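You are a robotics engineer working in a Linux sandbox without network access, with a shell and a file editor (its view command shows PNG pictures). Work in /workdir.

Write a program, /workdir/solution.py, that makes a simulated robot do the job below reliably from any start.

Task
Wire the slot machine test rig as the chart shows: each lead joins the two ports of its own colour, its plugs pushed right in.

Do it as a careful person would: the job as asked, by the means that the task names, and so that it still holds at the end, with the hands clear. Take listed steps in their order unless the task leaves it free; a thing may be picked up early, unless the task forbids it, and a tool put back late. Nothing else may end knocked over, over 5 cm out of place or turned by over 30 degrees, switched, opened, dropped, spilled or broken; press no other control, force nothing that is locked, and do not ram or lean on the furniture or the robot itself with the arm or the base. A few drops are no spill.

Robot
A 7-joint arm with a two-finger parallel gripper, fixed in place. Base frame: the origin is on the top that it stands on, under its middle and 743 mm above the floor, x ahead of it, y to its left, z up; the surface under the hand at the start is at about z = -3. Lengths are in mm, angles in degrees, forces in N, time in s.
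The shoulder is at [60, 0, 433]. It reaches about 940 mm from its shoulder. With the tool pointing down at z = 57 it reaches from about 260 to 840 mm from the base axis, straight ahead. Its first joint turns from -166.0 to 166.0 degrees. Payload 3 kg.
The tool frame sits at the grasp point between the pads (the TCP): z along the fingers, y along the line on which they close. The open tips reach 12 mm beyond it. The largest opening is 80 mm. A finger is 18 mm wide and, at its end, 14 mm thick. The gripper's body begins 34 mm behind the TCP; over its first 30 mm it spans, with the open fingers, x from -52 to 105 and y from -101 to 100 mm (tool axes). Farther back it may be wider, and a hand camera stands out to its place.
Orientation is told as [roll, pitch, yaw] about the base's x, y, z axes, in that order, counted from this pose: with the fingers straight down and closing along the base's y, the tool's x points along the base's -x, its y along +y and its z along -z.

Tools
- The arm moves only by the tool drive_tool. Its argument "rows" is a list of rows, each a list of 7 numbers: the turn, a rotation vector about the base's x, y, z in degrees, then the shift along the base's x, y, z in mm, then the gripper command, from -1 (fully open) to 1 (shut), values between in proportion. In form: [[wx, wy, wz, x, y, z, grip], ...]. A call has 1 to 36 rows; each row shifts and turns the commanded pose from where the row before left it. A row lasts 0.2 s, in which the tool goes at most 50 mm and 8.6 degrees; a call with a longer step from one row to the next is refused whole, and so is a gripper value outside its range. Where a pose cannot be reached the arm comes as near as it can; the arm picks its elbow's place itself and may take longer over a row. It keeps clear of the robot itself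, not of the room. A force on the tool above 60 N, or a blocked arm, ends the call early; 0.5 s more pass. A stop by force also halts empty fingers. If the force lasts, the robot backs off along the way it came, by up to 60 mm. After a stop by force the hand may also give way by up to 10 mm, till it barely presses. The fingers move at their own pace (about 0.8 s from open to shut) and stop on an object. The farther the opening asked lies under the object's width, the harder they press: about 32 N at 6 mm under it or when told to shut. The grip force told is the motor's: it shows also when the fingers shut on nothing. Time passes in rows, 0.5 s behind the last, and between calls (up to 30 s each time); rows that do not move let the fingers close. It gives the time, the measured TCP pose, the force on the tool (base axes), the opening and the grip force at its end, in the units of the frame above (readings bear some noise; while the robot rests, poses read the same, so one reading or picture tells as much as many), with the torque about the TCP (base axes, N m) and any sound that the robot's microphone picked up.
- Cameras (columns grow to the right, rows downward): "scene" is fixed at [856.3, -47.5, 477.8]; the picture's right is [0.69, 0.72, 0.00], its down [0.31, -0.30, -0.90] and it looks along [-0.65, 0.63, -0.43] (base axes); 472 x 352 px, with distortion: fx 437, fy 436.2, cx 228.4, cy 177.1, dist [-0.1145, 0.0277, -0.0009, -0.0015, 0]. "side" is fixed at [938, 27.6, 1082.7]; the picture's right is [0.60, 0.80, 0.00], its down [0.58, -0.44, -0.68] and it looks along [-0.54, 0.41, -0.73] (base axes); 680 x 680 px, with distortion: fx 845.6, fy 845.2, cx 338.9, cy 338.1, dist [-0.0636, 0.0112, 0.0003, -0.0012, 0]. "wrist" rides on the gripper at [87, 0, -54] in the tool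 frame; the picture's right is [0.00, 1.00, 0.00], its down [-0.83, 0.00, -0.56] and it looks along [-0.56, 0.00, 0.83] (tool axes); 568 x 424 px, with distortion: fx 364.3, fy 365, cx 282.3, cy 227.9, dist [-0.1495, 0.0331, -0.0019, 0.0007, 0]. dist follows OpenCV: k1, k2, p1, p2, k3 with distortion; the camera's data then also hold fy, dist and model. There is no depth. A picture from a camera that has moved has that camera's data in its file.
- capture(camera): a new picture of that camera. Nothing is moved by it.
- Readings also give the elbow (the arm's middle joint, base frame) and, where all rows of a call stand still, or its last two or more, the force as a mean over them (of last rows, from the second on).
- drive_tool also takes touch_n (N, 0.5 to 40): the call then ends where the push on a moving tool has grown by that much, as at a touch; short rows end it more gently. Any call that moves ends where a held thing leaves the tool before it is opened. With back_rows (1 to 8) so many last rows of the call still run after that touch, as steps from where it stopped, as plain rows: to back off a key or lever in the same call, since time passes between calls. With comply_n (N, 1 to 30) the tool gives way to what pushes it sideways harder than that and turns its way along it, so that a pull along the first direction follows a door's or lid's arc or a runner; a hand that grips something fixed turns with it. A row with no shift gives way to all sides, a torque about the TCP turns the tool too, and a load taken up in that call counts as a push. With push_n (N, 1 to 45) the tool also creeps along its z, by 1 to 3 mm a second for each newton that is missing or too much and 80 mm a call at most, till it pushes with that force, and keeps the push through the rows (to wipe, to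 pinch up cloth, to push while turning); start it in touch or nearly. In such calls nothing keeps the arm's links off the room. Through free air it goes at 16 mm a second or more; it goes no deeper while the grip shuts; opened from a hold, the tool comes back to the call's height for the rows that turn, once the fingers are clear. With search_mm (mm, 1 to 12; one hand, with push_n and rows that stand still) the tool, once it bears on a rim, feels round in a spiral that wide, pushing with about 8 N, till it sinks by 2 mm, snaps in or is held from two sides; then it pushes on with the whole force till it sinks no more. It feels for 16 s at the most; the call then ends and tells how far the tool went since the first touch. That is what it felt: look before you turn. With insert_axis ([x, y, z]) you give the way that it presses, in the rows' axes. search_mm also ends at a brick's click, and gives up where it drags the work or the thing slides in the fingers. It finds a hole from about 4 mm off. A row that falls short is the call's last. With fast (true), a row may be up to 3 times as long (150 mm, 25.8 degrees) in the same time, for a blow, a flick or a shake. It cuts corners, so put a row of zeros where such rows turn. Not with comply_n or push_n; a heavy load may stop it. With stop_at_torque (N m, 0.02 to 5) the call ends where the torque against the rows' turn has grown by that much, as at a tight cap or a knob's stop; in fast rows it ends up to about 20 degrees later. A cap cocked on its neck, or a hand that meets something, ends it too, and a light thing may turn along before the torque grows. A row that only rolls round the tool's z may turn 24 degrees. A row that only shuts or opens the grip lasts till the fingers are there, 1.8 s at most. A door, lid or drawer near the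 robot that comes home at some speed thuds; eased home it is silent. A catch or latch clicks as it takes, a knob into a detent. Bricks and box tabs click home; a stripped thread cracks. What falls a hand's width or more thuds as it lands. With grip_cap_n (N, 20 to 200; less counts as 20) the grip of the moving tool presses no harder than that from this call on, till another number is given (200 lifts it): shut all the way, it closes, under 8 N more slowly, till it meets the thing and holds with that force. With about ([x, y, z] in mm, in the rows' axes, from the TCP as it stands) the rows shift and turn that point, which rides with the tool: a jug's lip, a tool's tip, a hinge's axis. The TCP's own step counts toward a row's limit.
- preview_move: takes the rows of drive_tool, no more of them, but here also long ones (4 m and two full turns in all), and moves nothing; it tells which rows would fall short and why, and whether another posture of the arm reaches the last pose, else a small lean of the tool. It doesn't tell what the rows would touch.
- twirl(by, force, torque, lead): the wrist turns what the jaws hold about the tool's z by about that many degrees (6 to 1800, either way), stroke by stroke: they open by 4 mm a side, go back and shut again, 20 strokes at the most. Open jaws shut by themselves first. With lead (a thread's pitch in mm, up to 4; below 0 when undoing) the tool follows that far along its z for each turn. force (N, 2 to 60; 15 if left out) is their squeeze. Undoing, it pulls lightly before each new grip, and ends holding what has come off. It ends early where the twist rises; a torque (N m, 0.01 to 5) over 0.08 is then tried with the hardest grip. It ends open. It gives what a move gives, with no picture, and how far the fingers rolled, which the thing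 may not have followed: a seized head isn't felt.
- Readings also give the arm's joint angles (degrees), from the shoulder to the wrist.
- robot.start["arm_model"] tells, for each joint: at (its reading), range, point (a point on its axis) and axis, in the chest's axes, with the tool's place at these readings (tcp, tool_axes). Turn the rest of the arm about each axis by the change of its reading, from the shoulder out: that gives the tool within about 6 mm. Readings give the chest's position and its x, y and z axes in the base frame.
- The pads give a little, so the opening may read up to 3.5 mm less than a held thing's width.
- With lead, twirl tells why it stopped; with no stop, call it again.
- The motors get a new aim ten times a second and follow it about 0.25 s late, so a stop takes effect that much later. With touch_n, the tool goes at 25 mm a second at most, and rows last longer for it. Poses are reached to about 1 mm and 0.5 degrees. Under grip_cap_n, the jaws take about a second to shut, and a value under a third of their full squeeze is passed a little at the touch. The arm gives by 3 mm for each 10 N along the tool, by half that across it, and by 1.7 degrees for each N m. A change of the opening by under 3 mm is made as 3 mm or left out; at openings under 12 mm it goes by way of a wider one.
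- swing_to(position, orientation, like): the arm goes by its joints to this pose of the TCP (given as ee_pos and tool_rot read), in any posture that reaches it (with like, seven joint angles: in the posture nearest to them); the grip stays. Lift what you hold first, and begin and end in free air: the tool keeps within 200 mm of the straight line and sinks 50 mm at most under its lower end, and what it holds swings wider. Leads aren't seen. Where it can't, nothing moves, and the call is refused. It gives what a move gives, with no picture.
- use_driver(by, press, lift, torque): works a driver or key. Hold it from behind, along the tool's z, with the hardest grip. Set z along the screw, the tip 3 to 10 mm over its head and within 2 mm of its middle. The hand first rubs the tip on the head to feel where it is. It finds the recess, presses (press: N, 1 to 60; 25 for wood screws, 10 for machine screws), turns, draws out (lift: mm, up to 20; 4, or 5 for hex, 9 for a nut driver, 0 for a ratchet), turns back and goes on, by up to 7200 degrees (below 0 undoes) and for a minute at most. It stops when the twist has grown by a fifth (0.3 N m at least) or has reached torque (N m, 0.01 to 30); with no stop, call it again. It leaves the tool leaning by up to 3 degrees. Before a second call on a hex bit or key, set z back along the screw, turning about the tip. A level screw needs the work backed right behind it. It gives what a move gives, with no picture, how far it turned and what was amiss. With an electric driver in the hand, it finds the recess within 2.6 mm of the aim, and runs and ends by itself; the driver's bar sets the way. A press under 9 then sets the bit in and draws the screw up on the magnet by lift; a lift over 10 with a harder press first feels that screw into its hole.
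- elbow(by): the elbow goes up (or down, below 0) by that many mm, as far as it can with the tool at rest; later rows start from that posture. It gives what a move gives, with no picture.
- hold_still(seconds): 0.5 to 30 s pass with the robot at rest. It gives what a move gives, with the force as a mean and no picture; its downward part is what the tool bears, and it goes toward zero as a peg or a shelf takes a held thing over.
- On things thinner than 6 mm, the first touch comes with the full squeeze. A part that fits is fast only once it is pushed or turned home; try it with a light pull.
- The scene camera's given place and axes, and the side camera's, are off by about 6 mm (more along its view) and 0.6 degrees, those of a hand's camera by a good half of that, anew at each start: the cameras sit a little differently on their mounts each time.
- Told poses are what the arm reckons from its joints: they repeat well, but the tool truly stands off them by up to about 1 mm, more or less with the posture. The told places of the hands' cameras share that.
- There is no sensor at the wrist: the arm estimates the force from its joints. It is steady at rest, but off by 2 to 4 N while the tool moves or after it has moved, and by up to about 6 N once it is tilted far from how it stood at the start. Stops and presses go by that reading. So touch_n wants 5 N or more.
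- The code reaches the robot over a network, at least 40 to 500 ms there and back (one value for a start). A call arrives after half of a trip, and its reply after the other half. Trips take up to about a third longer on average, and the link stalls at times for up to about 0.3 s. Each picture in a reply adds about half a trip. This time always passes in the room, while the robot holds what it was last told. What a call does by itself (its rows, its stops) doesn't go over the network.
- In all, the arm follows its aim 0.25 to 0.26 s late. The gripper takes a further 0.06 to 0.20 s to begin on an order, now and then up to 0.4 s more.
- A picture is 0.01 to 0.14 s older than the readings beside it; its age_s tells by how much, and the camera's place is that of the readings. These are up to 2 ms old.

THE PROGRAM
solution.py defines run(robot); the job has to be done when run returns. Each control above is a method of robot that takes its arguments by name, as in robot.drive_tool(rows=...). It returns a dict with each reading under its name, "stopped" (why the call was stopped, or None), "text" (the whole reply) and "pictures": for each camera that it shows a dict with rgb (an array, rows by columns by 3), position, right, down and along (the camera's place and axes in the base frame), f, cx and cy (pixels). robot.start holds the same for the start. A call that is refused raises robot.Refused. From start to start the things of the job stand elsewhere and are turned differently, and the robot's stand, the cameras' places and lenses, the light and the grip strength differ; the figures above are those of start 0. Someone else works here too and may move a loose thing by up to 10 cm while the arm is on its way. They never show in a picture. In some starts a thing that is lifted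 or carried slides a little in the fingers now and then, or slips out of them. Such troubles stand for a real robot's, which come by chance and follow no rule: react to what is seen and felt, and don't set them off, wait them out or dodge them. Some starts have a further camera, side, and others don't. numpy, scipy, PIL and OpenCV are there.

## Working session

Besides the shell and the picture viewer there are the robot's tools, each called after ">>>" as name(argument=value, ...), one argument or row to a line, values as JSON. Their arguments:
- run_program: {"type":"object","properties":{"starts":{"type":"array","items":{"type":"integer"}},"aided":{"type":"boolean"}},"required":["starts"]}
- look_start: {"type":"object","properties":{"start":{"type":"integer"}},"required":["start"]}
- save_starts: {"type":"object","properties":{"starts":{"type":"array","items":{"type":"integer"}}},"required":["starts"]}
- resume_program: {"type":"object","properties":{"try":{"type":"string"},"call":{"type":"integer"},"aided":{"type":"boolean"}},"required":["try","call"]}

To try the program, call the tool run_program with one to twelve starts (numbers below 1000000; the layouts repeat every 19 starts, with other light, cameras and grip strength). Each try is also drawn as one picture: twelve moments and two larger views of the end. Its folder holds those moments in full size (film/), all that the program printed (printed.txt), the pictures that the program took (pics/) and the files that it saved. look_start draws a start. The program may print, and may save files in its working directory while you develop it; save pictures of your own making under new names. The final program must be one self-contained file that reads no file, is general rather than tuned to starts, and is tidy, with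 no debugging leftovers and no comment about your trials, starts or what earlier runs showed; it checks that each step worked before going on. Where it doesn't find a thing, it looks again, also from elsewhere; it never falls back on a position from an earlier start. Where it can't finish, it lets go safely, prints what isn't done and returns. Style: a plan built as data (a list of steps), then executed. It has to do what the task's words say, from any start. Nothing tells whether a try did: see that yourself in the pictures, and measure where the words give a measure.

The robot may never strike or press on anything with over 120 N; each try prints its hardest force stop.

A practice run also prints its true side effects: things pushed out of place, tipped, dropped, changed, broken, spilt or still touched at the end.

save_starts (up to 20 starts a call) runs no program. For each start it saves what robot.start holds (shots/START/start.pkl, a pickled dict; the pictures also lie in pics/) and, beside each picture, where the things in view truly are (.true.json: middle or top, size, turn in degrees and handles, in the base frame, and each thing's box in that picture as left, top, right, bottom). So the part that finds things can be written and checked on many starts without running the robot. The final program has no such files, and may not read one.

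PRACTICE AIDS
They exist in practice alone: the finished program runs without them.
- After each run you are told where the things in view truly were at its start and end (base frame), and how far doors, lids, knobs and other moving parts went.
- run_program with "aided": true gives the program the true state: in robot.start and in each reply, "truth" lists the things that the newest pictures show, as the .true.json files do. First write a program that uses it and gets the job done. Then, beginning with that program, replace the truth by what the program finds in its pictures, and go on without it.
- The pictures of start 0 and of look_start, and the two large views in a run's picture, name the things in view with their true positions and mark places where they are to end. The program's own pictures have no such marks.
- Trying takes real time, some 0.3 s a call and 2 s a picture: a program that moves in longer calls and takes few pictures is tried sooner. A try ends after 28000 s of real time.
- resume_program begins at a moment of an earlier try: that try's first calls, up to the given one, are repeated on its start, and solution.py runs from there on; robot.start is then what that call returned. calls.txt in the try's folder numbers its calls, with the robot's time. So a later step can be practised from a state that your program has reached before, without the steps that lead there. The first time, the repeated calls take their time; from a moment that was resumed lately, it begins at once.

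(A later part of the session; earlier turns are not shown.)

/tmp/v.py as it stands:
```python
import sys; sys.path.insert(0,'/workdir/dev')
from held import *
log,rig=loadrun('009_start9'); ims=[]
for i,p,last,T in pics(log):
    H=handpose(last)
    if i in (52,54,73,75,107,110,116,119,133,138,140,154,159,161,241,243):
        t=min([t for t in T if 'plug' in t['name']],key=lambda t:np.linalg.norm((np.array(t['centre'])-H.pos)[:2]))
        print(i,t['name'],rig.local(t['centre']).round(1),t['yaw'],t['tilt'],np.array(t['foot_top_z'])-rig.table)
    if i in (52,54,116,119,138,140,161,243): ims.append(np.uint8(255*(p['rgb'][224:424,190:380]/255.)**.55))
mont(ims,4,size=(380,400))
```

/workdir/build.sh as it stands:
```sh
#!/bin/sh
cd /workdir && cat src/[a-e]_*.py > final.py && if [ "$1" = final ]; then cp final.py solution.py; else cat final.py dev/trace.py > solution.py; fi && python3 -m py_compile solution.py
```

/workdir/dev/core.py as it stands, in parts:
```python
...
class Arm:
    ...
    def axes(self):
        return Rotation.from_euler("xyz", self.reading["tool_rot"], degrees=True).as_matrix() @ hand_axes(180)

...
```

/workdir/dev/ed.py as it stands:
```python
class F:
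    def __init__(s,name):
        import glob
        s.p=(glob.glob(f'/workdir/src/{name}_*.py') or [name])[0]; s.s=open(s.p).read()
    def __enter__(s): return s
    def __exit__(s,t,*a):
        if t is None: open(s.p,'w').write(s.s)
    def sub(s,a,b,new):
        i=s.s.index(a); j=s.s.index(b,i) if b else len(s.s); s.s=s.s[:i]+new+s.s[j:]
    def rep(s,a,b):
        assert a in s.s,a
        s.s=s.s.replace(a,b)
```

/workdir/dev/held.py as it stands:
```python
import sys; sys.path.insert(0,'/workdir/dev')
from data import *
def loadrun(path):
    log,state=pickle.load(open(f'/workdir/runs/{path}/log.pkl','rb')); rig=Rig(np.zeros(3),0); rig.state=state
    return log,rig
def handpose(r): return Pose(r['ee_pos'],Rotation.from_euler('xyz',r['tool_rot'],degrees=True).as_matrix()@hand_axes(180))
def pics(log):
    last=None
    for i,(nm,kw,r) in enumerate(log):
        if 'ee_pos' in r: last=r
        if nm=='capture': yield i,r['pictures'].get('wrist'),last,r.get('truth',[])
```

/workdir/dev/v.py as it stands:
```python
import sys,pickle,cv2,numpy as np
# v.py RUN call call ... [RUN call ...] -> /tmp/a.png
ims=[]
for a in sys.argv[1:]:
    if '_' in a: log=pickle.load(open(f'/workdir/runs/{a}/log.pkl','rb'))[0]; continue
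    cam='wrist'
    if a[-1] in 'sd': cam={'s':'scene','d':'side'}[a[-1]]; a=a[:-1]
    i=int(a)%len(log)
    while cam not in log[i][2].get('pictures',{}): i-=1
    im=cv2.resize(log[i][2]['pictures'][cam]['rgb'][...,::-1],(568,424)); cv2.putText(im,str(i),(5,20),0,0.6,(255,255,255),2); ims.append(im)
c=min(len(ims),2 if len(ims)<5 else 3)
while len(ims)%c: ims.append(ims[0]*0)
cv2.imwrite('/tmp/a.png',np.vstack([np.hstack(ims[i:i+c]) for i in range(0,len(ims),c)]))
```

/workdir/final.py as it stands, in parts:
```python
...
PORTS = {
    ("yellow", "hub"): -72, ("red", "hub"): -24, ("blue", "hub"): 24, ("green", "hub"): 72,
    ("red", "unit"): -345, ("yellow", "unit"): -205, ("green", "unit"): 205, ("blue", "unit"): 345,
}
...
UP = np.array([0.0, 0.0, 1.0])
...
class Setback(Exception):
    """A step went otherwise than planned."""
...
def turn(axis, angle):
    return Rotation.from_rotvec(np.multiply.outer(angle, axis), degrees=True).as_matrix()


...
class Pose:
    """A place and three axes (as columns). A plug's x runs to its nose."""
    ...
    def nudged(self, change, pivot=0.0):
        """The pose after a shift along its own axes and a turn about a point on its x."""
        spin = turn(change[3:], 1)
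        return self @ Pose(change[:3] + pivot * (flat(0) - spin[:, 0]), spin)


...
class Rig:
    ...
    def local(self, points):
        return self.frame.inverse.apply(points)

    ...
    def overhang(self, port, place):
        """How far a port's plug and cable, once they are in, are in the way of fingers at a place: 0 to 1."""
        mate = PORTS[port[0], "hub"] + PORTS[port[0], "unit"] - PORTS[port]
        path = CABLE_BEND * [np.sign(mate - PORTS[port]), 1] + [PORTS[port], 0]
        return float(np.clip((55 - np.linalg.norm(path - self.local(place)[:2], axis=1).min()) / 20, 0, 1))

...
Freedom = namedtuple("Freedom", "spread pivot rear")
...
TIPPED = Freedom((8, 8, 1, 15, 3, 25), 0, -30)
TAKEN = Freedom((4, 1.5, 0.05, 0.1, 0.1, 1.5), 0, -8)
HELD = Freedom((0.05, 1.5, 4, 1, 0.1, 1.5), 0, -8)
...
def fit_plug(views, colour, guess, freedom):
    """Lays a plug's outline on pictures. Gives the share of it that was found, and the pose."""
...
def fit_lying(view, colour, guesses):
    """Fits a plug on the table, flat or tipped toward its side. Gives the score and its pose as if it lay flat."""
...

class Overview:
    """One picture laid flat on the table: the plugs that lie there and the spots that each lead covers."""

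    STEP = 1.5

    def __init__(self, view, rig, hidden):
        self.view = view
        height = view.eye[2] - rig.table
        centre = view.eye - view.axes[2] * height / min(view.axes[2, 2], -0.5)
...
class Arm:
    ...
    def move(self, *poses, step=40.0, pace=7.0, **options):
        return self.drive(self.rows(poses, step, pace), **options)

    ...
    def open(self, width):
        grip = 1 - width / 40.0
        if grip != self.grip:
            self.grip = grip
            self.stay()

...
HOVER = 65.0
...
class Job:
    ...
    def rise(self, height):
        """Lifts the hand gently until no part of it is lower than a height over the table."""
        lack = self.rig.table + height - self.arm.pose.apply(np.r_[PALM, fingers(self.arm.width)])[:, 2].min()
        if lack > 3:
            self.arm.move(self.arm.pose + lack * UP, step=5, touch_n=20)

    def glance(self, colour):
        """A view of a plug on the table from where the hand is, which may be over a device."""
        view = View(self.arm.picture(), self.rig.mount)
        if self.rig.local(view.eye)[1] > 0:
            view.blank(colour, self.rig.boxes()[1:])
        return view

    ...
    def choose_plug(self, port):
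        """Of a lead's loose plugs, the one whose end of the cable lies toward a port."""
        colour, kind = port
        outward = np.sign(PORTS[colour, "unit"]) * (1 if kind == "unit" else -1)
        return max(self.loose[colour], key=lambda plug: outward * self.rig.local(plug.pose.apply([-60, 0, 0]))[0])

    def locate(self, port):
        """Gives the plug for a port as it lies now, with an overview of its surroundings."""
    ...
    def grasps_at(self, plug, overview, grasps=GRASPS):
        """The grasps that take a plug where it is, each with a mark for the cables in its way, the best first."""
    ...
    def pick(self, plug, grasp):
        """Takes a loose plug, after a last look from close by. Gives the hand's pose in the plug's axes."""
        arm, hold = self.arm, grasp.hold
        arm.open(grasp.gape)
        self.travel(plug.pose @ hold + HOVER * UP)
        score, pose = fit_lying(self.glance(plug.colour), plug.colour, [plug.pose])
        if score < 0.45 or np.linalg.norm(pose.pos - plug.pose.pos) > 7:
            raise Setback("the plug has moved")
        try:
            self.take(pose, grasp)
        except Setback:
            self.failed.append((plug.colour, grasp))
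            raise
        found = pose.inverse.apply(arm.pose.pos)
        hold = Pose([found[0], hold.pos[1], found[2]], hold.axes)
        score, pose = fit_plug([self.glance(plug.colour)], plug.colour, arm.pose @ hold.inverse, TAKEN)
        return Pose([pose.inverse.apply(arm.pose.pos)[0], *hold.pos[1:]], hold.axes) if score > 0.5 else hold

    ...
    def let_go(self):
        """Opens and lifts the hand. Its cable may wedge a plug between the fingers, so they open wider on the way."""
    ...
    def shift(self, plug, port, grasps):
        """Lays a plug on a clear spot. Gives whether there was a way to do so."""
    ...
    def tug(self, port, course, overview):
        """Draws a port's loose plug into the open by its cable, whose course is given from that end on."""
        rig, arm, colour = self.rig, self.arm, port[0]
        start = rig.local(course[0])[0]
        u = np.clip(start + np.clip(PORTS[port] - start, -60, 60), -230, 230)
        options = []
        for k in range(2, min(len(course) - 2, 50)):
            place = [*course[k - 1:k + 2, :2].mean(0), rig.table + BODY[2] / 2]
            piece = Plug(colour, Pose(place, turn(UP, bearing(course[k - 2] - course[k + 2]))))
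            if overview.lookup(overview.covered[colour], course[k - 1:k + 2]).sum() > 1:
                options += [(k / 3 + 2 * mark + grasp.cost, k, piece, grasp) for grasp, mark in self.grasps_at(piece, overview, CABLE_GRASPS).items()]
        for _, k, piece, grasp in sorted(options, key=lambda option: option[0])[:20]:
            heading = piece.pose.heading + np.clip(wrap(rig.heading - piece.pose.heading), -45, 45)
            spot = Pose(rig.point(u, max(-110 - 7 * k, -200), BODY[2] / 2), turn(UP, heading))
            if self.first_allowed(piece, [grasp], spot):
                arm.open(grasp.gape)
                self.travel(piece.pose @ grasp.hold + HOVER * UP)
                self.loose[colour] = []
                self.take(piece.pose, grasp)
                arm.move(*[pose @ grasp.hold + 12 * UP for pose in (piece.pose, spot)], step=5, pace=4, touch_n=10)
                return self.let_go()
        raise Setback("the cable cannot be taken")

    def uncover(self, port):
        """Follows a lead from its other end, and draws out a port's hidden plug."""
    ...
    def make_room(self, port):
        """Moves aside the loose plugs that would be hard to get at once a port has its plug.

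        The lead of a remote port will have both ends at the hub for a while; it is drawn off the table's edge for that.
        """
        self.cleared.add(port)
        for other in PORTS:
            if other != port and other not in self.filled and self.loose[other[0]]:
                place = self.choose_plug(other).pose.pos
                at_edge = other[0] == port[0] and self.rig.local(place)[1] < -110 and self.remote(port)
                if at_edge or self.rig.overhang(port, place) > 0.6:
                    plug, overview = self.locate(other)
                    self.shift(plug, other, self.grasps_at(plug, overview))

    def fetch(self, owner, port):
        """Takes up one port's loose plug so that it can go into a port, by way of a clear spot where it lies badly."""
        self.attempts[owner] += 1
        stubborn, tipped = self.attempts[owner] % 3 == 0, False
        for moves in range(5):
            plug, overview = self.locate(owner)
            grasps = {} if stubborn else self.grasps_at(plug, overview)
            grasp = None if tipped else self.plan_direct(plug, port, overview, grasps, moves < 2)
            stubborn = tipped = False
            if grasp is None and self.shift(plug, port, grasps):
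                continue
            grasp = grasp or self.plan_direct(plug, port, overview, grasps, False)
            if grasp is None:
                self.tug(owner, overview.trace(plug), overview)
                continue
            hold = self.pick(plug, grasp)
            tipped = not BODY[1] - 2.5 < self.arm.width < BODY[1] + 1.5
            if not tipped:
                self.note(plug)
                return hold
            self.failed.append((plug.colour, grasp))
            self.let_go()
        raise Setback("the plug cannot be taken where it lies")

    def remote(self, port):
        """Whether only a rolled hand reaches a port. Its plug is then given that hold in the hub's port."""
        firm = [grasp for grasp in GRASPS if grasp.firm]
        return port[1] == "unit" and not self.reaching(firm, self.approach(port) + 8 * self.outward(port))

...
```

View /tmp/a.png

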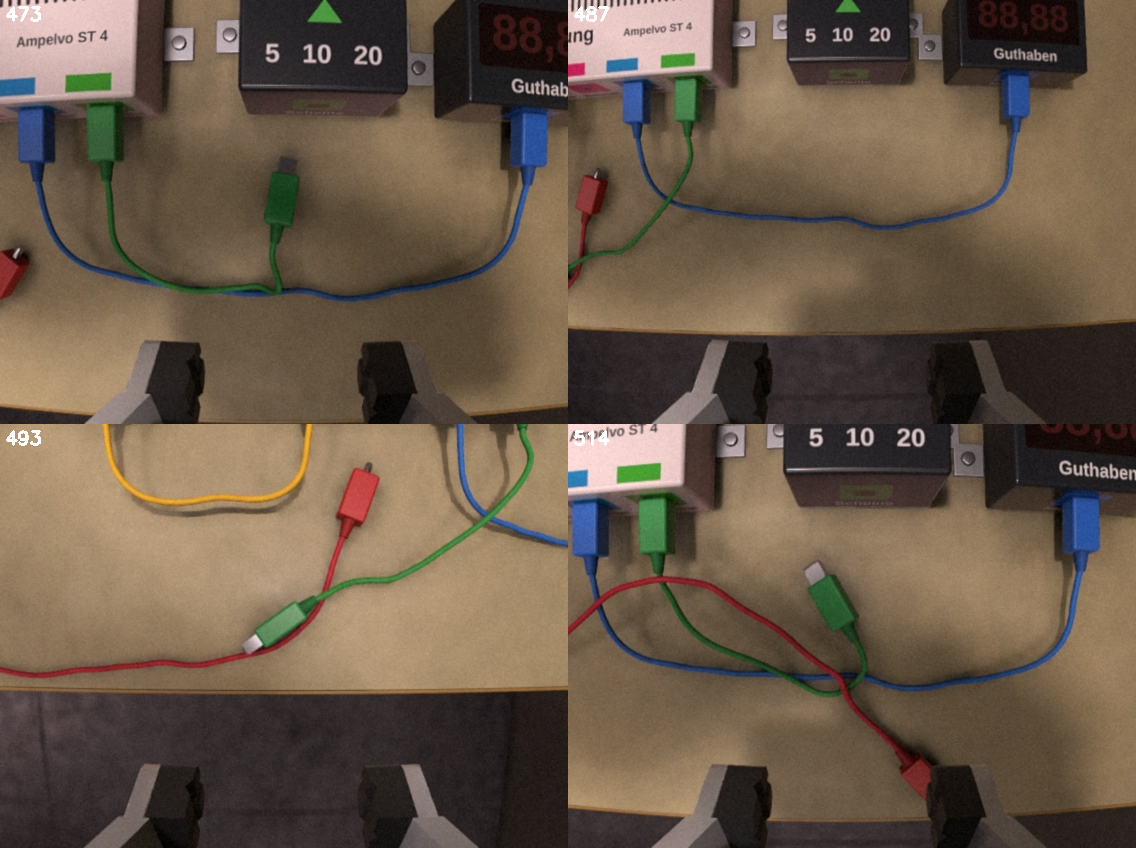

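```bash
cd /workdir && cp -r src src_c5 && PYTHONPATH=dev python3 - <<'EOF'
from ed import F
with F('b') as f:
    f.rep("TAKEN = Freedom(", "PROPPED = Freedom((3, 3, 0.7, 4, 8, 5), 15, -30)\nTAKEN = Freedom(")
    f.rep('''class Overview:''','''def fit_propped(view, colour, pose, flat_score):
    """A kinked cable may prop up the back of a lying plug. Gives its pose, nose down if that fits clearly better."""
    score, other = fit_plug([view], colour, fit_plug([view], colour, pose, PROPPED)[1], PROPPED)
    pitch = -np.degrees(np.arcsin(other.axes[2, 0]))
    if score < flat_score + 0.07 or pitch < 8:
        return pose
    level = Pose([*other.pos[:2], pose.pos[2]], turn(UP, other.heading))
    return level.nudged(np.r_[0, 0, 0, 0, min(pitch, 11), 0], PROPPED.pivot)


class Overview:''')
with F('d') as f:
    f.rep('''        score, pose = fit_lying(self.glance(plug.colour), plug.colour, [plug.pose])
        if score < 0.45 or np.linalg.norm(pose.pos - plug.pose.pos) > 7:
            raise Setback("the plug has moved")
''','''        view = self.glance(plug.colour)
        score, pose = fit_lying(view, plug.colour, [plug.pose])
        if score < 0.45 or np.linalg.norm(pose.pos - plug.pose.pos) > 7:
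            raise Setback("the plug has moved")
        pose = fit_propped(view, plug.colour, pose, score)
''')
    f.rep('''                arm.move(*[pose @ grasp.hold + 12 * UP for pose in (piece.pose, spot)], step=5, pace=4, touch_n=10)
                return self.let_go()
''','''                arm.move(*[pose @ grasp.hold + 12 * UP for pose in (piece.pose, spot)], step=5, pace=4, touch_n=10)
                arm.move(arm.pose + -10 * UP, step=3, touch_n=8)
                arm.open(grasp.gape)
                return self.rise(HOVER)
''')
    f.sub('''        self.cleared.add(port)
''','''    def fetch(''','''        def in_the_way(plug):
            at_edge = plug.colour == port[0] and self.rig.local(plug.pose.pos)[1] < -110
            return self.rig.overhang(port, plug.pose.pos) > 0.6 or (at_edge and self.remote(port))

        self.cleared.add(port)
        for other in PORTS:
            if other != port and other not in self.filled and self.loose[other[0]] and in_the_way(self.choose_plug(other)):
                plug, overview = self.locate(other)
                if in_the_way(plug):
                    self.shift(plug, other, self.grasps_at(plug, overview))

''')
EOF
./build.sh
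```

```text
(no output)
```

>>> run_program(
  starts=[5701,5702,5704,5706,5709,5713],
  aided=true,
)

```text
start 5701: the program ran to its end; ended at 973 s after 700 calls; force stops 1, the hardest at 60 N; side effects: none; picture: runs/035_start5701/film.png
truly, at the start (base frame, mm): red lead middle [335.0, -330.0, -3.0]; red plug middle [511.0, -217.0, 2.0], turned -26.0 degrees; red plug middle [187.0, -271.0, 2.0], turned -13.0 degrees; yellow lead middle [279.0, -278.0, -2.0]; yellow plug middle [360.0, -219.0, 2.0], turned -37.0 degrees; yellow plug middle [243.0, -205.0, 2.0], turned -15.0 degrees; green lead middle [723.0, -232.0, 4.0]; green plug middle [669.0, -166.0, 2.0], turned 5.0 degrees; green plug middle [759.0, -168.0, 5.0], turned 1.0 degrees; blue lead middle [732.0, -206.0, -2.0]; blue plug middle [552.0, -133.0, 2.0], turned 35.0 degrees; blue plug middle [857.0, -91.0, 2.0], turned 8.0 degrees; wiring chart middle [367.0, 202.0, 128.0], turned 13.0 degrees
truly, at the end (base frame, mm): red lead middle [355.0, -236.0, 6.0]; red plug middle [492.0, -123.0, 25.0], turned 11.0 degrees; red plug middle [177.0, -184.0, 25.0], turned 11.0 degrees; yellow lead middle [392.0, -208.0, 16.0]; yellow plug middle [444.0, -132.0, 24.0], turned 9.0 degrees; yellow plug middle [314.0, -156.0, 25.0], turned 11.0 degrees; green lead middle [636.0, -153.0, 11.0]; green plug middle [586.0, -103.0, 25.0], turned 11.0 degrees; green plug middle [611.0, -106.0, 5.0], turned 63.0 degrees; blue lead middle [732.0, -163.0, 8.0]; blue plug middle [540.0, -115.0, 25.0], turned 11.0 degrees; blue plug middle [854.0, -54.0, 24.0], turned 8.0 degrees; salami baguette middle [-56.0, -295.0, 18.0], turned 16.0 degrees; serving board middle [-64.0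, -251.0, 1.0], turned 11.0 degrees; courgette baguette middle [-73.0, -205.0, 18.0], turned 8.0 degrees; white pizza box inner wall middle [-212.0, -269.0, -4.0], turned to 0.0 degrees (shut 90.0, open 0.0)
truly, parts that move: white pizza box inner wall turns from 90 (shut) to 0 (open) degrees: 0 at the start, 0 to 0 on the way, 0 at the end
Not done: green plug at the unit

start 5702: the program ran to its end; ended at 544 s after 493 calls; force stops 0; side effects: none; picture: runs/035_start5702/film.png
truly, at the start (base frame, mm): red lead middle [341.0, -392.0, 0.0]; red plug middle [555.0, -393.0, 4.0], turned -55.0 degrees; red plug middle [134.0, -312.0, 4.0], turned 45.0 degrees; yellow lead middle [346.0, -331.0, 0.0]; yellow plug middle [401.0, -264.0, 4.0], turned 2.0 degrees; yellow plug middle [286.0, -259.0, 4.0], turned 5.0 degrees; green lead middle [631.0, -358.0, 3.0]; green plug middle [556.0, -306.0, 5.0], turned 14.0 degrees; green plug middle [699.0, -278.0, 4.0], turned -15.0 degrees; blue lead middle [668.0, -348.0, 0.0]; blue plug middle [511.0, -257.0, 4.0], turned 5.0 degrees; blue plug middle [827.0, -253.0, 4.0], turned -8.0 degrees; salami baguette middle [-81.0, -282.0, 20.0], turned 5.0 degrees
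truly, at the end (base frame, mm): red lead middle [330.0, -301.0, 9.0]; red plug middle [490.0, -221.0, 27.0], turned 0.0 degrees; red plug middle [169.0, -219.0, 27.0], turned 0.0 degrees; yellow lead middle [375.0, -284.0, 22.0]; yellow plug middle [442.0, -219.0, 27.0], turned -1.0 degrees; yellow plug middle [309.0, -218.0, 27.0], turned 0.0 degrees; green lead middle [654.0, -286.0, 22.0]; green plug middle [587.0, -220.0, 27.0], turned 1.0 degrees; green plug middle [719.0, -220.0, 27.0], turned -1.0 degrees; blue lead middle [703.0, -308.0, 9.0]; blue plug middle [538.0, -221.0, 27.0], turned 0.0 degrees; blue plug middle [858.0, -223.0, 27.0], turned -2.0 degrees; salami baguette middle [-81.0, -282.0, 20.0], turned 5.0 degrees; serving board middle [-81.0, -237.0, 3.0], turned 0.0 degrees; courgette baguette middle [-80.0, -190.0, 20.0], turned -3.0 degrees; white pizza box inner wall middle [-229.0, -227.0, -1.0], turned to 0.0 degrees (shut 90.0, open 0.0)
truly, parts that move: white pizza box inner wall turns from 90 (shut) to 0 (open) degrees: 0 at the start, 0 to 0 on the way, 0 at the end
All eight plugs are in.

start 5704: the program ran to its end; ended at 675 s after 476 calls; force stops 0; side effects: none; picture: runs/035_start5704/film.png
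truly, at the start (base frame, mm): red lead middle [236.0, -448.0, -8.0]; red plug middle [379.0, -367.0, -2.0], turned 7.0 degrees; red plug middle [114.0, -343.0, -2.0], turned -26.0 degrees; yellow lead middle [275.0, -348.0, -6.0]; yellow plug middle [301.0, -271.0, -2.0], turned 30.0 degrees; yellow plug middle [203.0, -294.0, -2.0], turned 16.0 degrees; green lead middle [613.0, -410.0, -6.0]; green plug middle [561.0, -335.0, -2.0], turned 2.0 degrees; green plug middle [675.0, -344.0, -2.0], turned -8.0 degrees; blue lead middle [609.0, -433.0, -7.0]; blue plug middle [467.0, -363.0, -2.0], turned -32.0 degrees; blue plug middle [779.0, -352.0, -2.0], turned -2.0 degrees
truly, at the end (base frame, mm): red lead middle [267.0, -346.0, 2.0]; red plug middle [430.0, -270.0, 21.0], turned -4.0 degrees; red plug middle [110.0, -249.0, 21.0], turned -4.0 degrees; yellow lead middle [311.0, -326.0, 15.0]; yellow plug middle [383.0, -265.0, 21.0], turned -4.0 degrees; yellow plug middle [250.0, -256.0, 21.0], turned -4.0 degrees; green lead middle [589.0, -344.0, 15.0]; green plug middle [527.0, -275.0, 21.0], turned -3.0 degrees; green plug middle [659.0, -283.0, 21.0], turned -4.0 degrees; blue lead middle [642.0, -370.0, 2.0]; blue plug middle [479.0, -273.0, 21.0], turned -4.0 degrees; blue plug middle [798.0, -294.0, 21.0], turned -5.0 degrees; salami baguette middle [-144.0, -297.0, 14.0], turned 1.0 degrees; serving board middle [-141.0, -252.0, -3.0], turned -4.0 degrees; courgette baguette middle [-138.0, -205.0, 14.0], turned -7.0 degrees; white pizza box inner wall middle [-288.0, -233.0, -8.0], turned to 0.0 degrees (shut 90.0, open 0.0)
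truly, parts that move: white pizza box inner wall turns from 90 (shut) to 0 (open) degrees: 0 at the start, 0 to 0 on the way, 0 at the end
All eight plugs are in.

start 5706: the program ran to its end; ended at 499 s after 399 calls; force stops 0; side effects: none; picture: runs/035_start5706/film.png
truly, at the start (base frame, mm): red lead middle [518.0, 481.0, -7.0]; red plug middle [333.0, 445.0, -2.0], turned 127.0 degrees; red plug middle [588.0, 355.0, -2.0], turned 129.0 degrees; yellow lead middle [499.0, 422.0, -6.0]; yellow plug middle [414.0, 415.0, -2.0], turned 145.0 degrees; yellow plug middle [494.0, 328.0, -2.0], turned 138.0 degrees; green lead middle [143.0, 400.0, -6.0]; green plug middle [233.0, 366.0, -2.0], turned -144.0 degrees; green plug middle [67.0, 317.0, -2.0], turned 139.0 degrees; blue lead middle [94.0, 464.0, -7.0]; blue plug middle [243.0, 423.0, -2.0], turned 146.0 degrees; blue plug middle [-51.0, 353.0, -2.0], turned -164.0 degrees; wiring chart middle [433.0, -32.0, 123.0], turned -167.0 degrees
truly, at the end (base frame, mm): red lead middle [468.0, 390.0, 1.0]; red plug middle [326.0, 290.0, 20.0], turned -173.0 degrees; red plug middle [645.0, 329.0, 21.0], turned -173.0 degrees; yellow lead middle [433.0, 367.0, 14.0]; yellow plug middle [374.0, 294.0, 20.0], turned -173.0 degrees; yellow plug middle [506.0, 310.0, 21.0], turned -173.0 degrees; green lead middle [162.0, 334.0, 12.0]; green plug middle [231.0, 277.0, 20.0], turned -172.0 degrees; green plug middle [99.0, 261.0, 21.0], turned -173.0 degrees; blue lead middle [101.0, 352.0, 1.0]; blue plug middle [279.0, 285.0, 20.0], turned -174.0 degrees; blue plug middle [-40.0, 245.0, 20.0], turned -173.0 degrees
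truly, parts that move: white pizza box inner wall turns from 90 (shut) to 0 (open) degrees: 0 at the start, 0 to 0 on the way, 0 at the end
All eight plugs are in.

start 5709: the program ran to its end; ended at 655 s after 451 calls; force stops 0; side effects: none; picture: runs/035_start5709/film.png
truly, at the start (base frame, mm): red lead middle [187.0, -470.0, -1.0]; red plug middle [347.0, -461.0, 6.0], turned -16.0 degrees; red plug middle [95.0, -301.0, 6.0], turned -13.0 degrees; yellow lead middle [210.0, -425.0, 1.0]; yellow plug middle [285.0, -404.0, 6.0], turned -28.0 degrees; yellow plug middle [221.0, -337.0, 6.0], turned -43.0 degrees; green lead middle [542.0, -493.0, 1.0]; green plug middle [507.0, -429.0, 6.0], turned -2.0 degrees; green plug middle [620.0, -435.0, 6.0], turned -63.0 degrees; blue lead middle [539.0, -529.0, 1.0]; blue plug middle [390.0, -397.0, 6.0], turned 17.0 degrees; blue plug middle [720.0, -488.0, 6.0], turned -26.0 degrees
truly, at the end (base frame, mm): red lead middle [214.0, -372.0, 10.0]; red plug middle [390.0, -320.0, 28.0], turned -11.0 degrees; red plug middle [75.0, -258.0, 28.0], turned -11.0 degrees; yellow lead middle [265.0, -360.0, 23.0]; yellow plug middle [343.0, -309.0, 28.0], turned -11.0 degrees; yellow plug middle [213.0, -283.0, 28.0], turned -11.0 degrees; green lead middle [533.0, -413.0, 18.0]; green plug middle [485.0, -337.0, 28.0], turned -11.0 degrees; green plug middle [615.0, -362.0, 29.0], turned -12.0 degrees; blue lead middle [577.0, -444.0, 10.0]; blue plug middle [438.0, -330.0, 28.0], turned -10.0 degrees; blue plug middle [751.0, -392.0, 28.0], turned -15.0 degrees; salami baguette middle [-183.0, -273.0, 21.0], turned -6.0 degrees; serving board middle [-174.0, -229.0, 4.0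], turned -11.0 degrees; courgette baguette middle [-165.0, -183.0, 21.0], turned -14.0 degrees; wiring chart middle [407.0, -39.0, 131.0], turned -27.0 degrees
truly, parts that move: white pizza box inner wall turns from 90 (shut) to 0 (open) degrees: 0 at the start, 0 to 0 on the way, 0 at the end
All eight plugs are in.

start 5713: the program ran to its end; ended at 1171 s after 1374 calls; force stops 0; side effects: none; picture: runs/035_start5713/film.png
truly, at the start (base frame, mm): red lead middle [449.0, 292.0, -3.0]; red plug middle [308.0, 392.0, 3.0], turned 104.0 degrees; red plug middle [385.0, 138.0, 3.0], turned 121.0 degrees; yellow lead middle [391.0, 299.0, -1.0]; yellow plug middle [317.0, 338.0, 3.0], turned 100.0 degrees; yellow plug middle [326.0, 271.0, 3.0], turned 70.0 degrees; green lead middle [418.0, 545.0, -1.0]; green plug middle [344.0, 528.0, 3.0], turned 45.0 degrees; green plug middle [378.0, 632.0, 3.0], turned 61.0 degrees; blue lead middle [474.0, 514.0, -3.0]; blue plug middle [304.0, 451.0, 3.0], turned 48.0 degrees; blue plug middle [481.0, 687.0, 3.0], turned 50.0 degrees
truly, at the end (base frame, mm): red lead middle [338.0, 238.0, 7.0]; red plug middle [284.0, 414.0, 26.0], turned 81.0 degrees; red plug middle [232.0, 97.0, 26.0], turned 81.0 degrees; yellow lead middle [328.0, 290.0, 20.0]; yellow plug middle [274.0, 367.0, 26.0], turned 81.0 degrees; yellow plug middle [253.0, 236.0, 26.0], turned 81.0 degrees; green lead middle [373.0, 565.0, 16.0]; green plug middle [298.0, 509.0, 25.0], turned 81.0 degrees; green plug middle [319.0, 640.0, 26.0], turned 81.0 degrees; blue lead middle [388.0, 531.0, 15.0]; blue plug middle [292.0, 461.0, 27.0], turned 81.0 degrees; blue plug middle [352.0, 469.0, 11.0],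 turned -173.0 degrees; salami baguette middle [255.0, -160.0, 19.0], turned 86.0 degrees; serving board middle [211.0, -152.0, 2.0], turned 81.0 degrees; courgette baguette middle [164.0, -145.0, 19.0], turned 78.0 degrees
Not done: blue plug at the unit
```

```bash
cd /workdir && python3 dev/brief.py 035 | cut -c1-1100
```

```text
== 035_start5701
[blue unit] | to(190 -65 h0) | pick (340 -53 h-3) G(14,-18,0,-4,0,0) ref x0.6 s0.44 | lay | pick (198 -52 h36) G(22,0,0,-4,4.5,0) | hold #82 [0 -0.5 -1.4] w 17.8 s0.63 | ease 7:10.0 11:10.1 13:10.0 17:10.0 20:10.0 24:10.0 X | hold #95 [0 -0.5 0] w 17.8 s0.72 | #98 t153 [24.3 -22.8 42.9] F [-1 -1 1] w 17.8 {'push_n': 10,'search_mm': 3} in row 2: it sank and bears again,or is held from two sides; the c {'the t | ease | #99 t155 [24.8 -54.2 42.6] F [-0 1 0] w 17.8 {'touch_n': 40} {'heard': 'pop'} | out 17.8 17.8 | hold #103 [0 -0.7 0] w 17.8 s0.65 | ease 6:6.4 | inspect #120 0.59 p(-5.2 -1.7 -0.1) [-0 -0 5] out true[-4.2 -1.4 -0.2] p0 y4 | take P(25 -22 h5) R(-14,0) | out 7.7 7.7 | hold #146 [0 0.4 1] w 7.7 s0.72 [-0 2.3 1.6] w0 7.7 true[0.8 1 -0.1] p1 y0 | ease 2:6.1 | push snap@32 | inspect #167 0.68 p(0.3 0.6 -0.0)
  yh:9N yu:6N bh:10N room1
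[green hub] | to(87 -65 h0) | pick (42 -69 h16) G(14,0,0,-12,4.5,24) ref x-0.1 s0.19 | lay | #304 t428 [97.5 -75.5 66.5] F [-3 1 1] w 17.5 {'touch_n': 14} TOUCH | !! lay #304 the plug caught on something or slipped out w 17.5 s0.19
[green hub] | to(87 -65 h0) | pick (93 -74 h16) G(0,6,0,9,0,0) | !! take #321 something is in the fingers' way w 26.6 s0.93
[green hub] | shift [None None] | tug [green hub] arr Overview | take P(131 -156 h70) G(0,0,0,0,-1.6,0) | !! overlook #344 there is no place to look from w 16.8 s0.72
[green hub] | !! overlook #344 there is no place to look from w 16.8 s0.72
  same
  same
  same
[green unit] | !! overlook #344 there is no place to look from w 16.8 s0.72
  same
  same
  same
  same
  same
  same
[red hub] | pick (-53 -99 h-17) G(22,0,0,-9,4.5,0) | !! take #352 something is in the fingers' way w 26.9 s0.74
[red hub] | to(-24 -110 h0) | pick (-92 -46 h-2) G(14,0,0,-14,4.5,0) | !! take #363 something is in the fingers' way w 26.9 s0.81
[red hub] | shift [None None] | tug [red hub] arr Overview | take P(-99 -133 h-17) G(0,0,0,0,-1.6,0) | !! take #371 something is in the fingers' way w 16.8 s1.00
[red hub] | to(-24 -110 h0) | pick (-96 -44 h-6) G(22,0,0,-19,4.5,0) | !! take #389 something is in the fingers' way w 26.6 s1.00
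  same
[red hub] | shift [None None] | tug [red hub] arr Overview | take P(-100 -82 h-3) G(0,0,0,0,-1.6,0) | !! take #408 something is in the fingers' way w 16.8 s1.00
[red hub] | to(-24 -110 h0) | pick (-98 -43 h-4) G(14,0,0,-19,4.5,0) | !! take #426 something is in the fingers' way w 26.6 s0.91
  ru:10N -0.1 -0.3 1.8
[blue hub] | inspect #474 0.86 p(-1.9 -2.0 1.0) [-0 3 5] out true[-1.2 -2 0.8] p2 y6 | take P(25 -18 h5) R(0,0) | #509 t710 [24 -42.7 36.3] F [-1 -1 0] w 7.0 {} in row 1: the force on the tool passed its limit at 60 N (the readi | push 6:1.0 36:-0.5 49:-0.6 48:-0.8 48:-0.5 53:-1.0 X | inspect #516 1.00 p(0.4 -0.1 0.2)
  gh**:51N
[green unit] | !! locate #611 the plug was not found w 43.9 s1.00
[green unit] | shift [None None] | tug [green unit] arr Overview | !! tug #617 the cable cannot be taken w 43.9 s0.75
[green unit] | to(175 -65 h0) | pick (95 -23 h52) G(6,-15,0,-14,0,0) | !! pick #627 the plug has moved w 26.9 s0.36
  same
[red hub] | to(-39 -125 h0) | pick (-97 -45 h3) G(22,0,0,-19,0,0) | !! take #646 something is in the fingers' way w 26.9 s1.00
[red hub] | shift [None None] | tug [red hub] arr Overview | take P(-92 -113 h1) G(0,0,0,0,-1.6,0) | pick (-32 -90 h-6) G(22,0,0,-4,0,0) | hold #677 [0 0.2 0] w 18.0 s0.84 | ease 4:6.9 | push snap@10 | inspect #696 1.00 p(0.3 0.3 0.0)
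  0.5
cpu 92 grip 59.8
== 035_start5702
[blue unit] | to(118 -80 h0) | pick (313 -46 h-9) G(6,-15,0,-4,0,0) ref x-0.4 s0.00 | lay | pick (121 -79 h38) G(22,0,0,-4,0,0) | hold #80 [0 -0.2 0] w 18.0 s0.96 | ease 4:5.6 | inspect #98 0.92 p(-5.0 -2.6 1.7) [-0 3 7] out true[-4.7 -2.6 1.9] p3 y6 | take P(26 -22 h7) R(-26,0) | out 7.5 7.5 | hold #194 [0 -0 0] w 7.5 s0.97 [-0 0.1 -0.9] w0 7.5 true[-0.3 -0.1 0.4] p-1 y0 | ease 5:5.2 | push snap@6 | inspect #214 0.74 p(0.7 0.3 0.1)
  yh:6N hold[0 0.1 -1.4]s0.76 gh*:14N hold[0 0 -1.6]s0.93 yu:8N gu:11N hold[0 -0.1 -1.4]s0.87 bh:7N rh:10N ru:6N 0.4 0.0 0.2 1.6 0.3 0.3 0.3 0.3
cpu 34 grip 66.9
== 035_start5704
[blue unit] | to(165 -80 h0) | pick (330 -75 h1) G(6,-15,0,-4,0,0) ref x0.7 s0.40 | lay | pick (164 -80 h10) G(22,0,0,-4,0,0) | hold #81 [0 0.4 0] w 18.3 s0.87 | ease 5:5.8 | inspect #96 0.91 p(-5.4 -7.7 -4.1) [1 -10 19] out true[-5.6 -7.7 -4.7] p-10 y19 | take P(32 -22 h20) R(-14,0) | #117 t172 [40.6 -47.8 25.8] F [1 -2 2] w 7.8 {'touch_n': 20} TOUCH | !! pull #117 the plug did not come out w 7.8 s0.91
[blue unit] | inspect #127 0.92 p(-4.8 -7.7 -4.5) [2 -11 23] out true[-5.5 -8.7 -5.7] p-12 y21 | take P(33 -21 h23) G(22,0,0,-4,0,0) | out 18.6 18.6 | hold #138 [0 1 -0] w 18.6 s0.93 | ease 4:6.7 | inspect #153 0.95 p(-4.1 -12.4 -5.3) [3 -12 32] out true[-4.2 -13.7 -5.7] p-13 y31 | take P(37 -20 h32) R(-14,0) | out 8.4 8.4 | hold #175 [0 0.5 -0.9] w 8.1 s0.99 [0 -2.1 1.3] w0 8.4 true[-1 -0.1 -1] p-3 y1 | ease 2:6.1 | push snap@26 | inspect #195 0.72 p(1.0 -0.5 -0.0)
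  gh:6N gu:10N rh:10N yh*:15N hold[0 1.1 0]s0.77 ref x0.2 s0.00 yu:9N bh:11N ru:10N 1.1 0.5 1.5 1.1 0.3 0.0 0.5 0.6
cpu 36 grip 28.7
== 035_start5706
  yh:30N gh:22N yu:27N hold[0 0.2 2.8]s0.64 ref x0.1 s0.40 gu*:27N rh:29N
[blue hub] | pick (42 -159 h-41) G(22,0,0,-4,0,0) | hold #252 [0 1 0] w 18.1 s0.85 | ease 8:9.3 12:9.3 16:9.3 18:9.3 22:9.3 X | hold #264 [0 0.4 0] w 17.8 s0.88 | #267 t348 [24.1 -27.2 42.1] F [2 -8 -4] w 17.8 {'push_n': 10,'search_mm': 3} {'the tool went since the first touch': [0.5,-1.8,1.9]} | ease 16:6.1 | push snap@29 | inspect #286 0.94 p(-0.9 0.4 -0.1)
  ru:23N
[blue unit] | pick (341 -125 h5) G(22,0,0,-4,0,0) | hold #337 [0 0.7 2.8] w 18.1 s0.66 | ease 7:9.5 10:9.5 14:9.4 18:9.5 21:9.5 X | hold #349 [0 0.6 0] w 18.1 s0.69 | #352 t454 [344.3 -29.5 39.5] F [1 -4 -3] w 18.1 {'push_n': 10,'search_mm': 3} in row 2: it sank and bears again,or is held from two sides; the c {'the | ease 20:5.7 | push snap@25 | inspect #374 0.70 p(1.4 0.1 0.1)
  0.2 0.4 1.1 -1.0 0.2 -0.2 0.3 1.3
cpu 27 grip 65.0
== 035_start5709
[blue unit] | to(167 -65 h0) | pick (332 -117 h-15) G(6,-18,0,-4,0,0) | lay | pick (166 -66 h14) G(22,0,0,-4,0,0) | hold #80 [0 0.1 -1.8] w 18.0 s0.88 | ease 7:9.4 10:9.4 14:9.5 15:9.5 20:9.4 23:9.4 X | hold #93 [0 -0.1 0] w 18.0 s0.94 | #96 t153 [24.4 -21.7 38.3] F [0 -2 -0] w 18.0 {'push_n': 10,'search_mm': 3} in row 2: it sank and bears again,or is held from two sides; the c {'the t | ease | #97 t155 [24.6 -55.3 38.1] F [1 1 1] w 18.0 {'touch_n': 40} {'heard': 'pop'} | out 18.0 18.0 | hold #101 [0 -0.2 0] w 18.0 s0.94 | ease 3:6.7 | inspect #116 0.81 p(-5.6 -4.9 -0.0) [0 -1 12] out true[-5.9 -5.5 -0.7] p-1 y12 | take P(28 -22 h12) R(-14,0) | out 7.5 7.7 | hold #144 [0 -0.2 0.1] w 7.7 s0.64 [0 0.3 1.4] w0 7.5 true[0.1 42.9 -1.1] p0 y2 | ease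 10:6.2 | push snap@18 | inspect #165 0.72 p(-0.2 0.9 -0.0)
  yh:10N gh:6N yu:8N gu*:45N hold[0 0.1 1.4]s0.79 ref x0.0 s0.44 bh:6N rh:5N ru:9N -0.5 -0.3 0.2 2.1 0.9 0.3 0.2 0.5
cpu 35 grip 63.9
== 035_start5713
[blue unit] | to(142 -95 h0) | pick (277 -168 h-31) G(0,-12,0,-4,0,0) | lay | pick (142 -95 h18) G(22,0,0,-4,0,0) | hold #83 [0 -0.5 0] w 18.0 s0.70 | ease 22:5.4 | inspect #108 0.49 p(-5.9 -5.1 -0.7) [0 -4 12] out true[-5.9 -5.3 -1.2] p-4 y12 | take P(29 -22 h12) R(-28,0) | !! take #137 something is in the fingers' way w 18.0 s0.49
[blue unit] | inspect #147 0.12 p(-0.5 1.0 0.0) [-0 -0 -3] None true[-16 -12 -8.2] p0 y62 | to(24 -80 h0) | pick (34 -33 h62) G(0,-6,0,-14,4.5,0) | !! pick #175 the plug has moved w 26.9 s0.49
[blue unit] | shift [None None] | tug [blue unit] arr Overview | take P(125 -80 h34) G(0,0,0,0,-1.6,0) | to(144 -95 h0) | pick (76 -111 h37) G(22,0,0,-4,0,0) ref x0.3 s0.46 | lay | pick (143 -95 h8) G(22,0,0,-4,0,0) | hold #250 [0 -0.3 0] w 18.0 s0.80 | ease 22:5.7 | inspect #275 0.50 p(-6.2 -5.4 -1.1) [0 -4 12] out true[-5.9 -5.3 -2.2] p-5 y12 | take P(29 -23 h13) R(-28,0) | !! take #304 something is in the fingers' way w 18.0 s0.50
[blue unit] | inspect #314 0.47 p(-6.3 -5.3 -0.9) [0 -4 13] out true[-5.9 -5.3 -2.2] p-5 y12 | take P(29 -23 h13) G(22,0,0,-4,0,0) | out 18.0 18.0 | hold #325 [0 -0.2 -0] w 18.0 s0.74 | ease 17:6.3 | inspect #348 0.16 p(-17.4 3.7 0.0) [-0 0 -3] None true[-12.8 -0.4 -8.2] p0 y50 | !! regrip #348 the plug fell out w 43.9 s0.16
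[blue unit] | to(24 -80 h0) | pick (37 -39 h-45) G(6,6,0,-4,4.5,0) | !! take #377 something is in the fingers' way w 26.9 s0.51
[blue unit] | to(24 -80 h0) | pick (38 -39 h-46) G(6,6,0,-14,0,0) | !! pick #405 the plug has moved w 26.9 s0.50
[blue unit] | shift [None None] | tug [blue unit] arr Overview | take P(0 -81 h-32) G(0,0,0,0,-1.6,0) | to(54 -80 h0) | pick (67 -77 h91) G(30,0,0,-4,0,-24) | !! take #441 something is in the fingers' way w 37.7 s0.58
make_room [green hub] | to(159 -95 h0) | pick (78 -88 h-10) G(22,0,0,-19,4.5,0) | !! pick #458 the plug has moved w 25.8 s0.49
  same
[green hub] | to(12 -65 h0) | pick (106 -62 h-18) G(30,0,0,-4,4.5,0) | !! take #477 something is in the fingers' way w 25.8 s0.66
  gh**:30N hold[0 -0.1 -1.6]s0.80 yu:30N gu*:31N
make_room [blue hub] | shift [None None]
  bh:38N rh:36N yh:30N ru:26N
[blue unit] | inspect #819 1.00 p(0.2 -0.1 0.2) | take P(24 -17 h0) G(22,0,0,-4,0,0) | #826 t961 [24.9 -55.2 39.1] F [-1 1 -1] w 18.0 {'touch_n': 40} {'heard': 'pop'} | out 18.0 18.0 | hold #830 [0 -0.4 1.9] w 18.0 s0.85 | ease 23:4.3 | inspect #853 0.73 p(-5.3 -0.2 0.3) [-0 -2 0] out true[-5.7 -0.2 -0.2] p-1 y0 | !! regrip #941 the plug cannot be reached w 43.9 s0.73
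[blue unit] | inspect #947 0.80 p(-5.0 -0.3 0.4) [0 -2 0] out true[-5.7 -0.2 -0.2] p-1 y0 | take P(24 -22 h0) G(22,0,0,-4,0,0) | out 18.0 18.0 | hold #958 [0 -0.4 0] w 18.0 s0.89 | ease 24:4.1 | inspect #982 0.72 p(-5.2 0.0 1.7) [-0 0 -0] out true[-5.8 0.7 0.8] p2 y-1 | !! regrip #1070 the plug cannot be reached w 43.9 s0.72
  same
  same
  -0.6 1.4 1.0
[blue hub] | inspect #1339 0.73 p(-5.4 0.0 2.2) [0 0 -1] out true[-5.8 0.7 0.8] p2 y-1 | take P(23 -22 h-1) R(0,0) | push snap@37 | inspect #1364 0.93 p(0.4 -0.1 0.2)
  0.3 0.8 0.6
cpu 136 grip 68.8
```

```bash
cd /workdir && python3 dev/v.py 035_start5713 38 105 108 175 405 458; grep -n -B2 -A3 '#137' runs/035_start5713/say.txt | cut -c1-220; sed -n 2,6p runs/035_start5713/say.txt | cut -c1-300
```

```text
44-    #133 preview row 4 (row 4: the arm is stretched; short by 6.0 mm and 0.0 degrees; another posture of th
45-    take P(29.1 -22.9 28.5 h12) R(-28, 0)
46:      #137 t148 [ 34.4 -52.2  36.1] F [-2. -1.  0.] w 18.0 {'touch_n': 8} TOUCH 
47:      !! take #137 something is in the fingers' way w 18.0 s0.49
48-recover
49-connect [blue unit]
50-    inspect #147 0.12 p(-0.5 1.0 0.0) [-0. -0. -3.] None true[-16.  -12.   -8.2] p0 y62
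--
670-  inspect #1367 1.00 p(0.3 -0.0 0.1)
671-connect [yellow hub]
672:  inspect #1370 1.00 p(0.8 0.0 0.2)
673-connect [red unit]
674:  inspect #1373 1.00 p(0.6 -0.3 0.1)
675-withdraw
676-cpu 136 grip 68.8
overlook #37 blueP(16.0 -32.5 7.0 h-33) blueP(278.0 -168.7 7.0 h-31) greenP(205.3 -77.9 7.0 h-19) greenP(96.6 -60.5 7.0 h-34)
overlook #40 yellowP(-159.4 -84.8 7.0 h-10) yellowP(-95.3 -64.0 7.0 h20) redP(-43.6 -44.5 7.0 h23) redP(-282.3 -164.0 7.0 h43) blueP(16.3 -30.8 7.0 h-33) blueP(277.8 -167.2 7.0 h-31) greenP(205.5 -76.1 7.0 h-20) greenP(98.4 -58.9 7.0 h-34)
overlook #43 yellowP(-94.0 -62.7 7.0 h18) yellowP(-158.2 -83.5 7.0 h-12) redP(-43.1 -43.9 7.0 h23) redP(-282.1 -161.8 7.0 h41) blueP(16.7 -29.9 7.0 h-34)
= port_order [[blue unit] [green hub] [yellow unit] [green unit] [blue hub] [red hub] [yellow hub] [red unit]]
make_room [blue unit]
```

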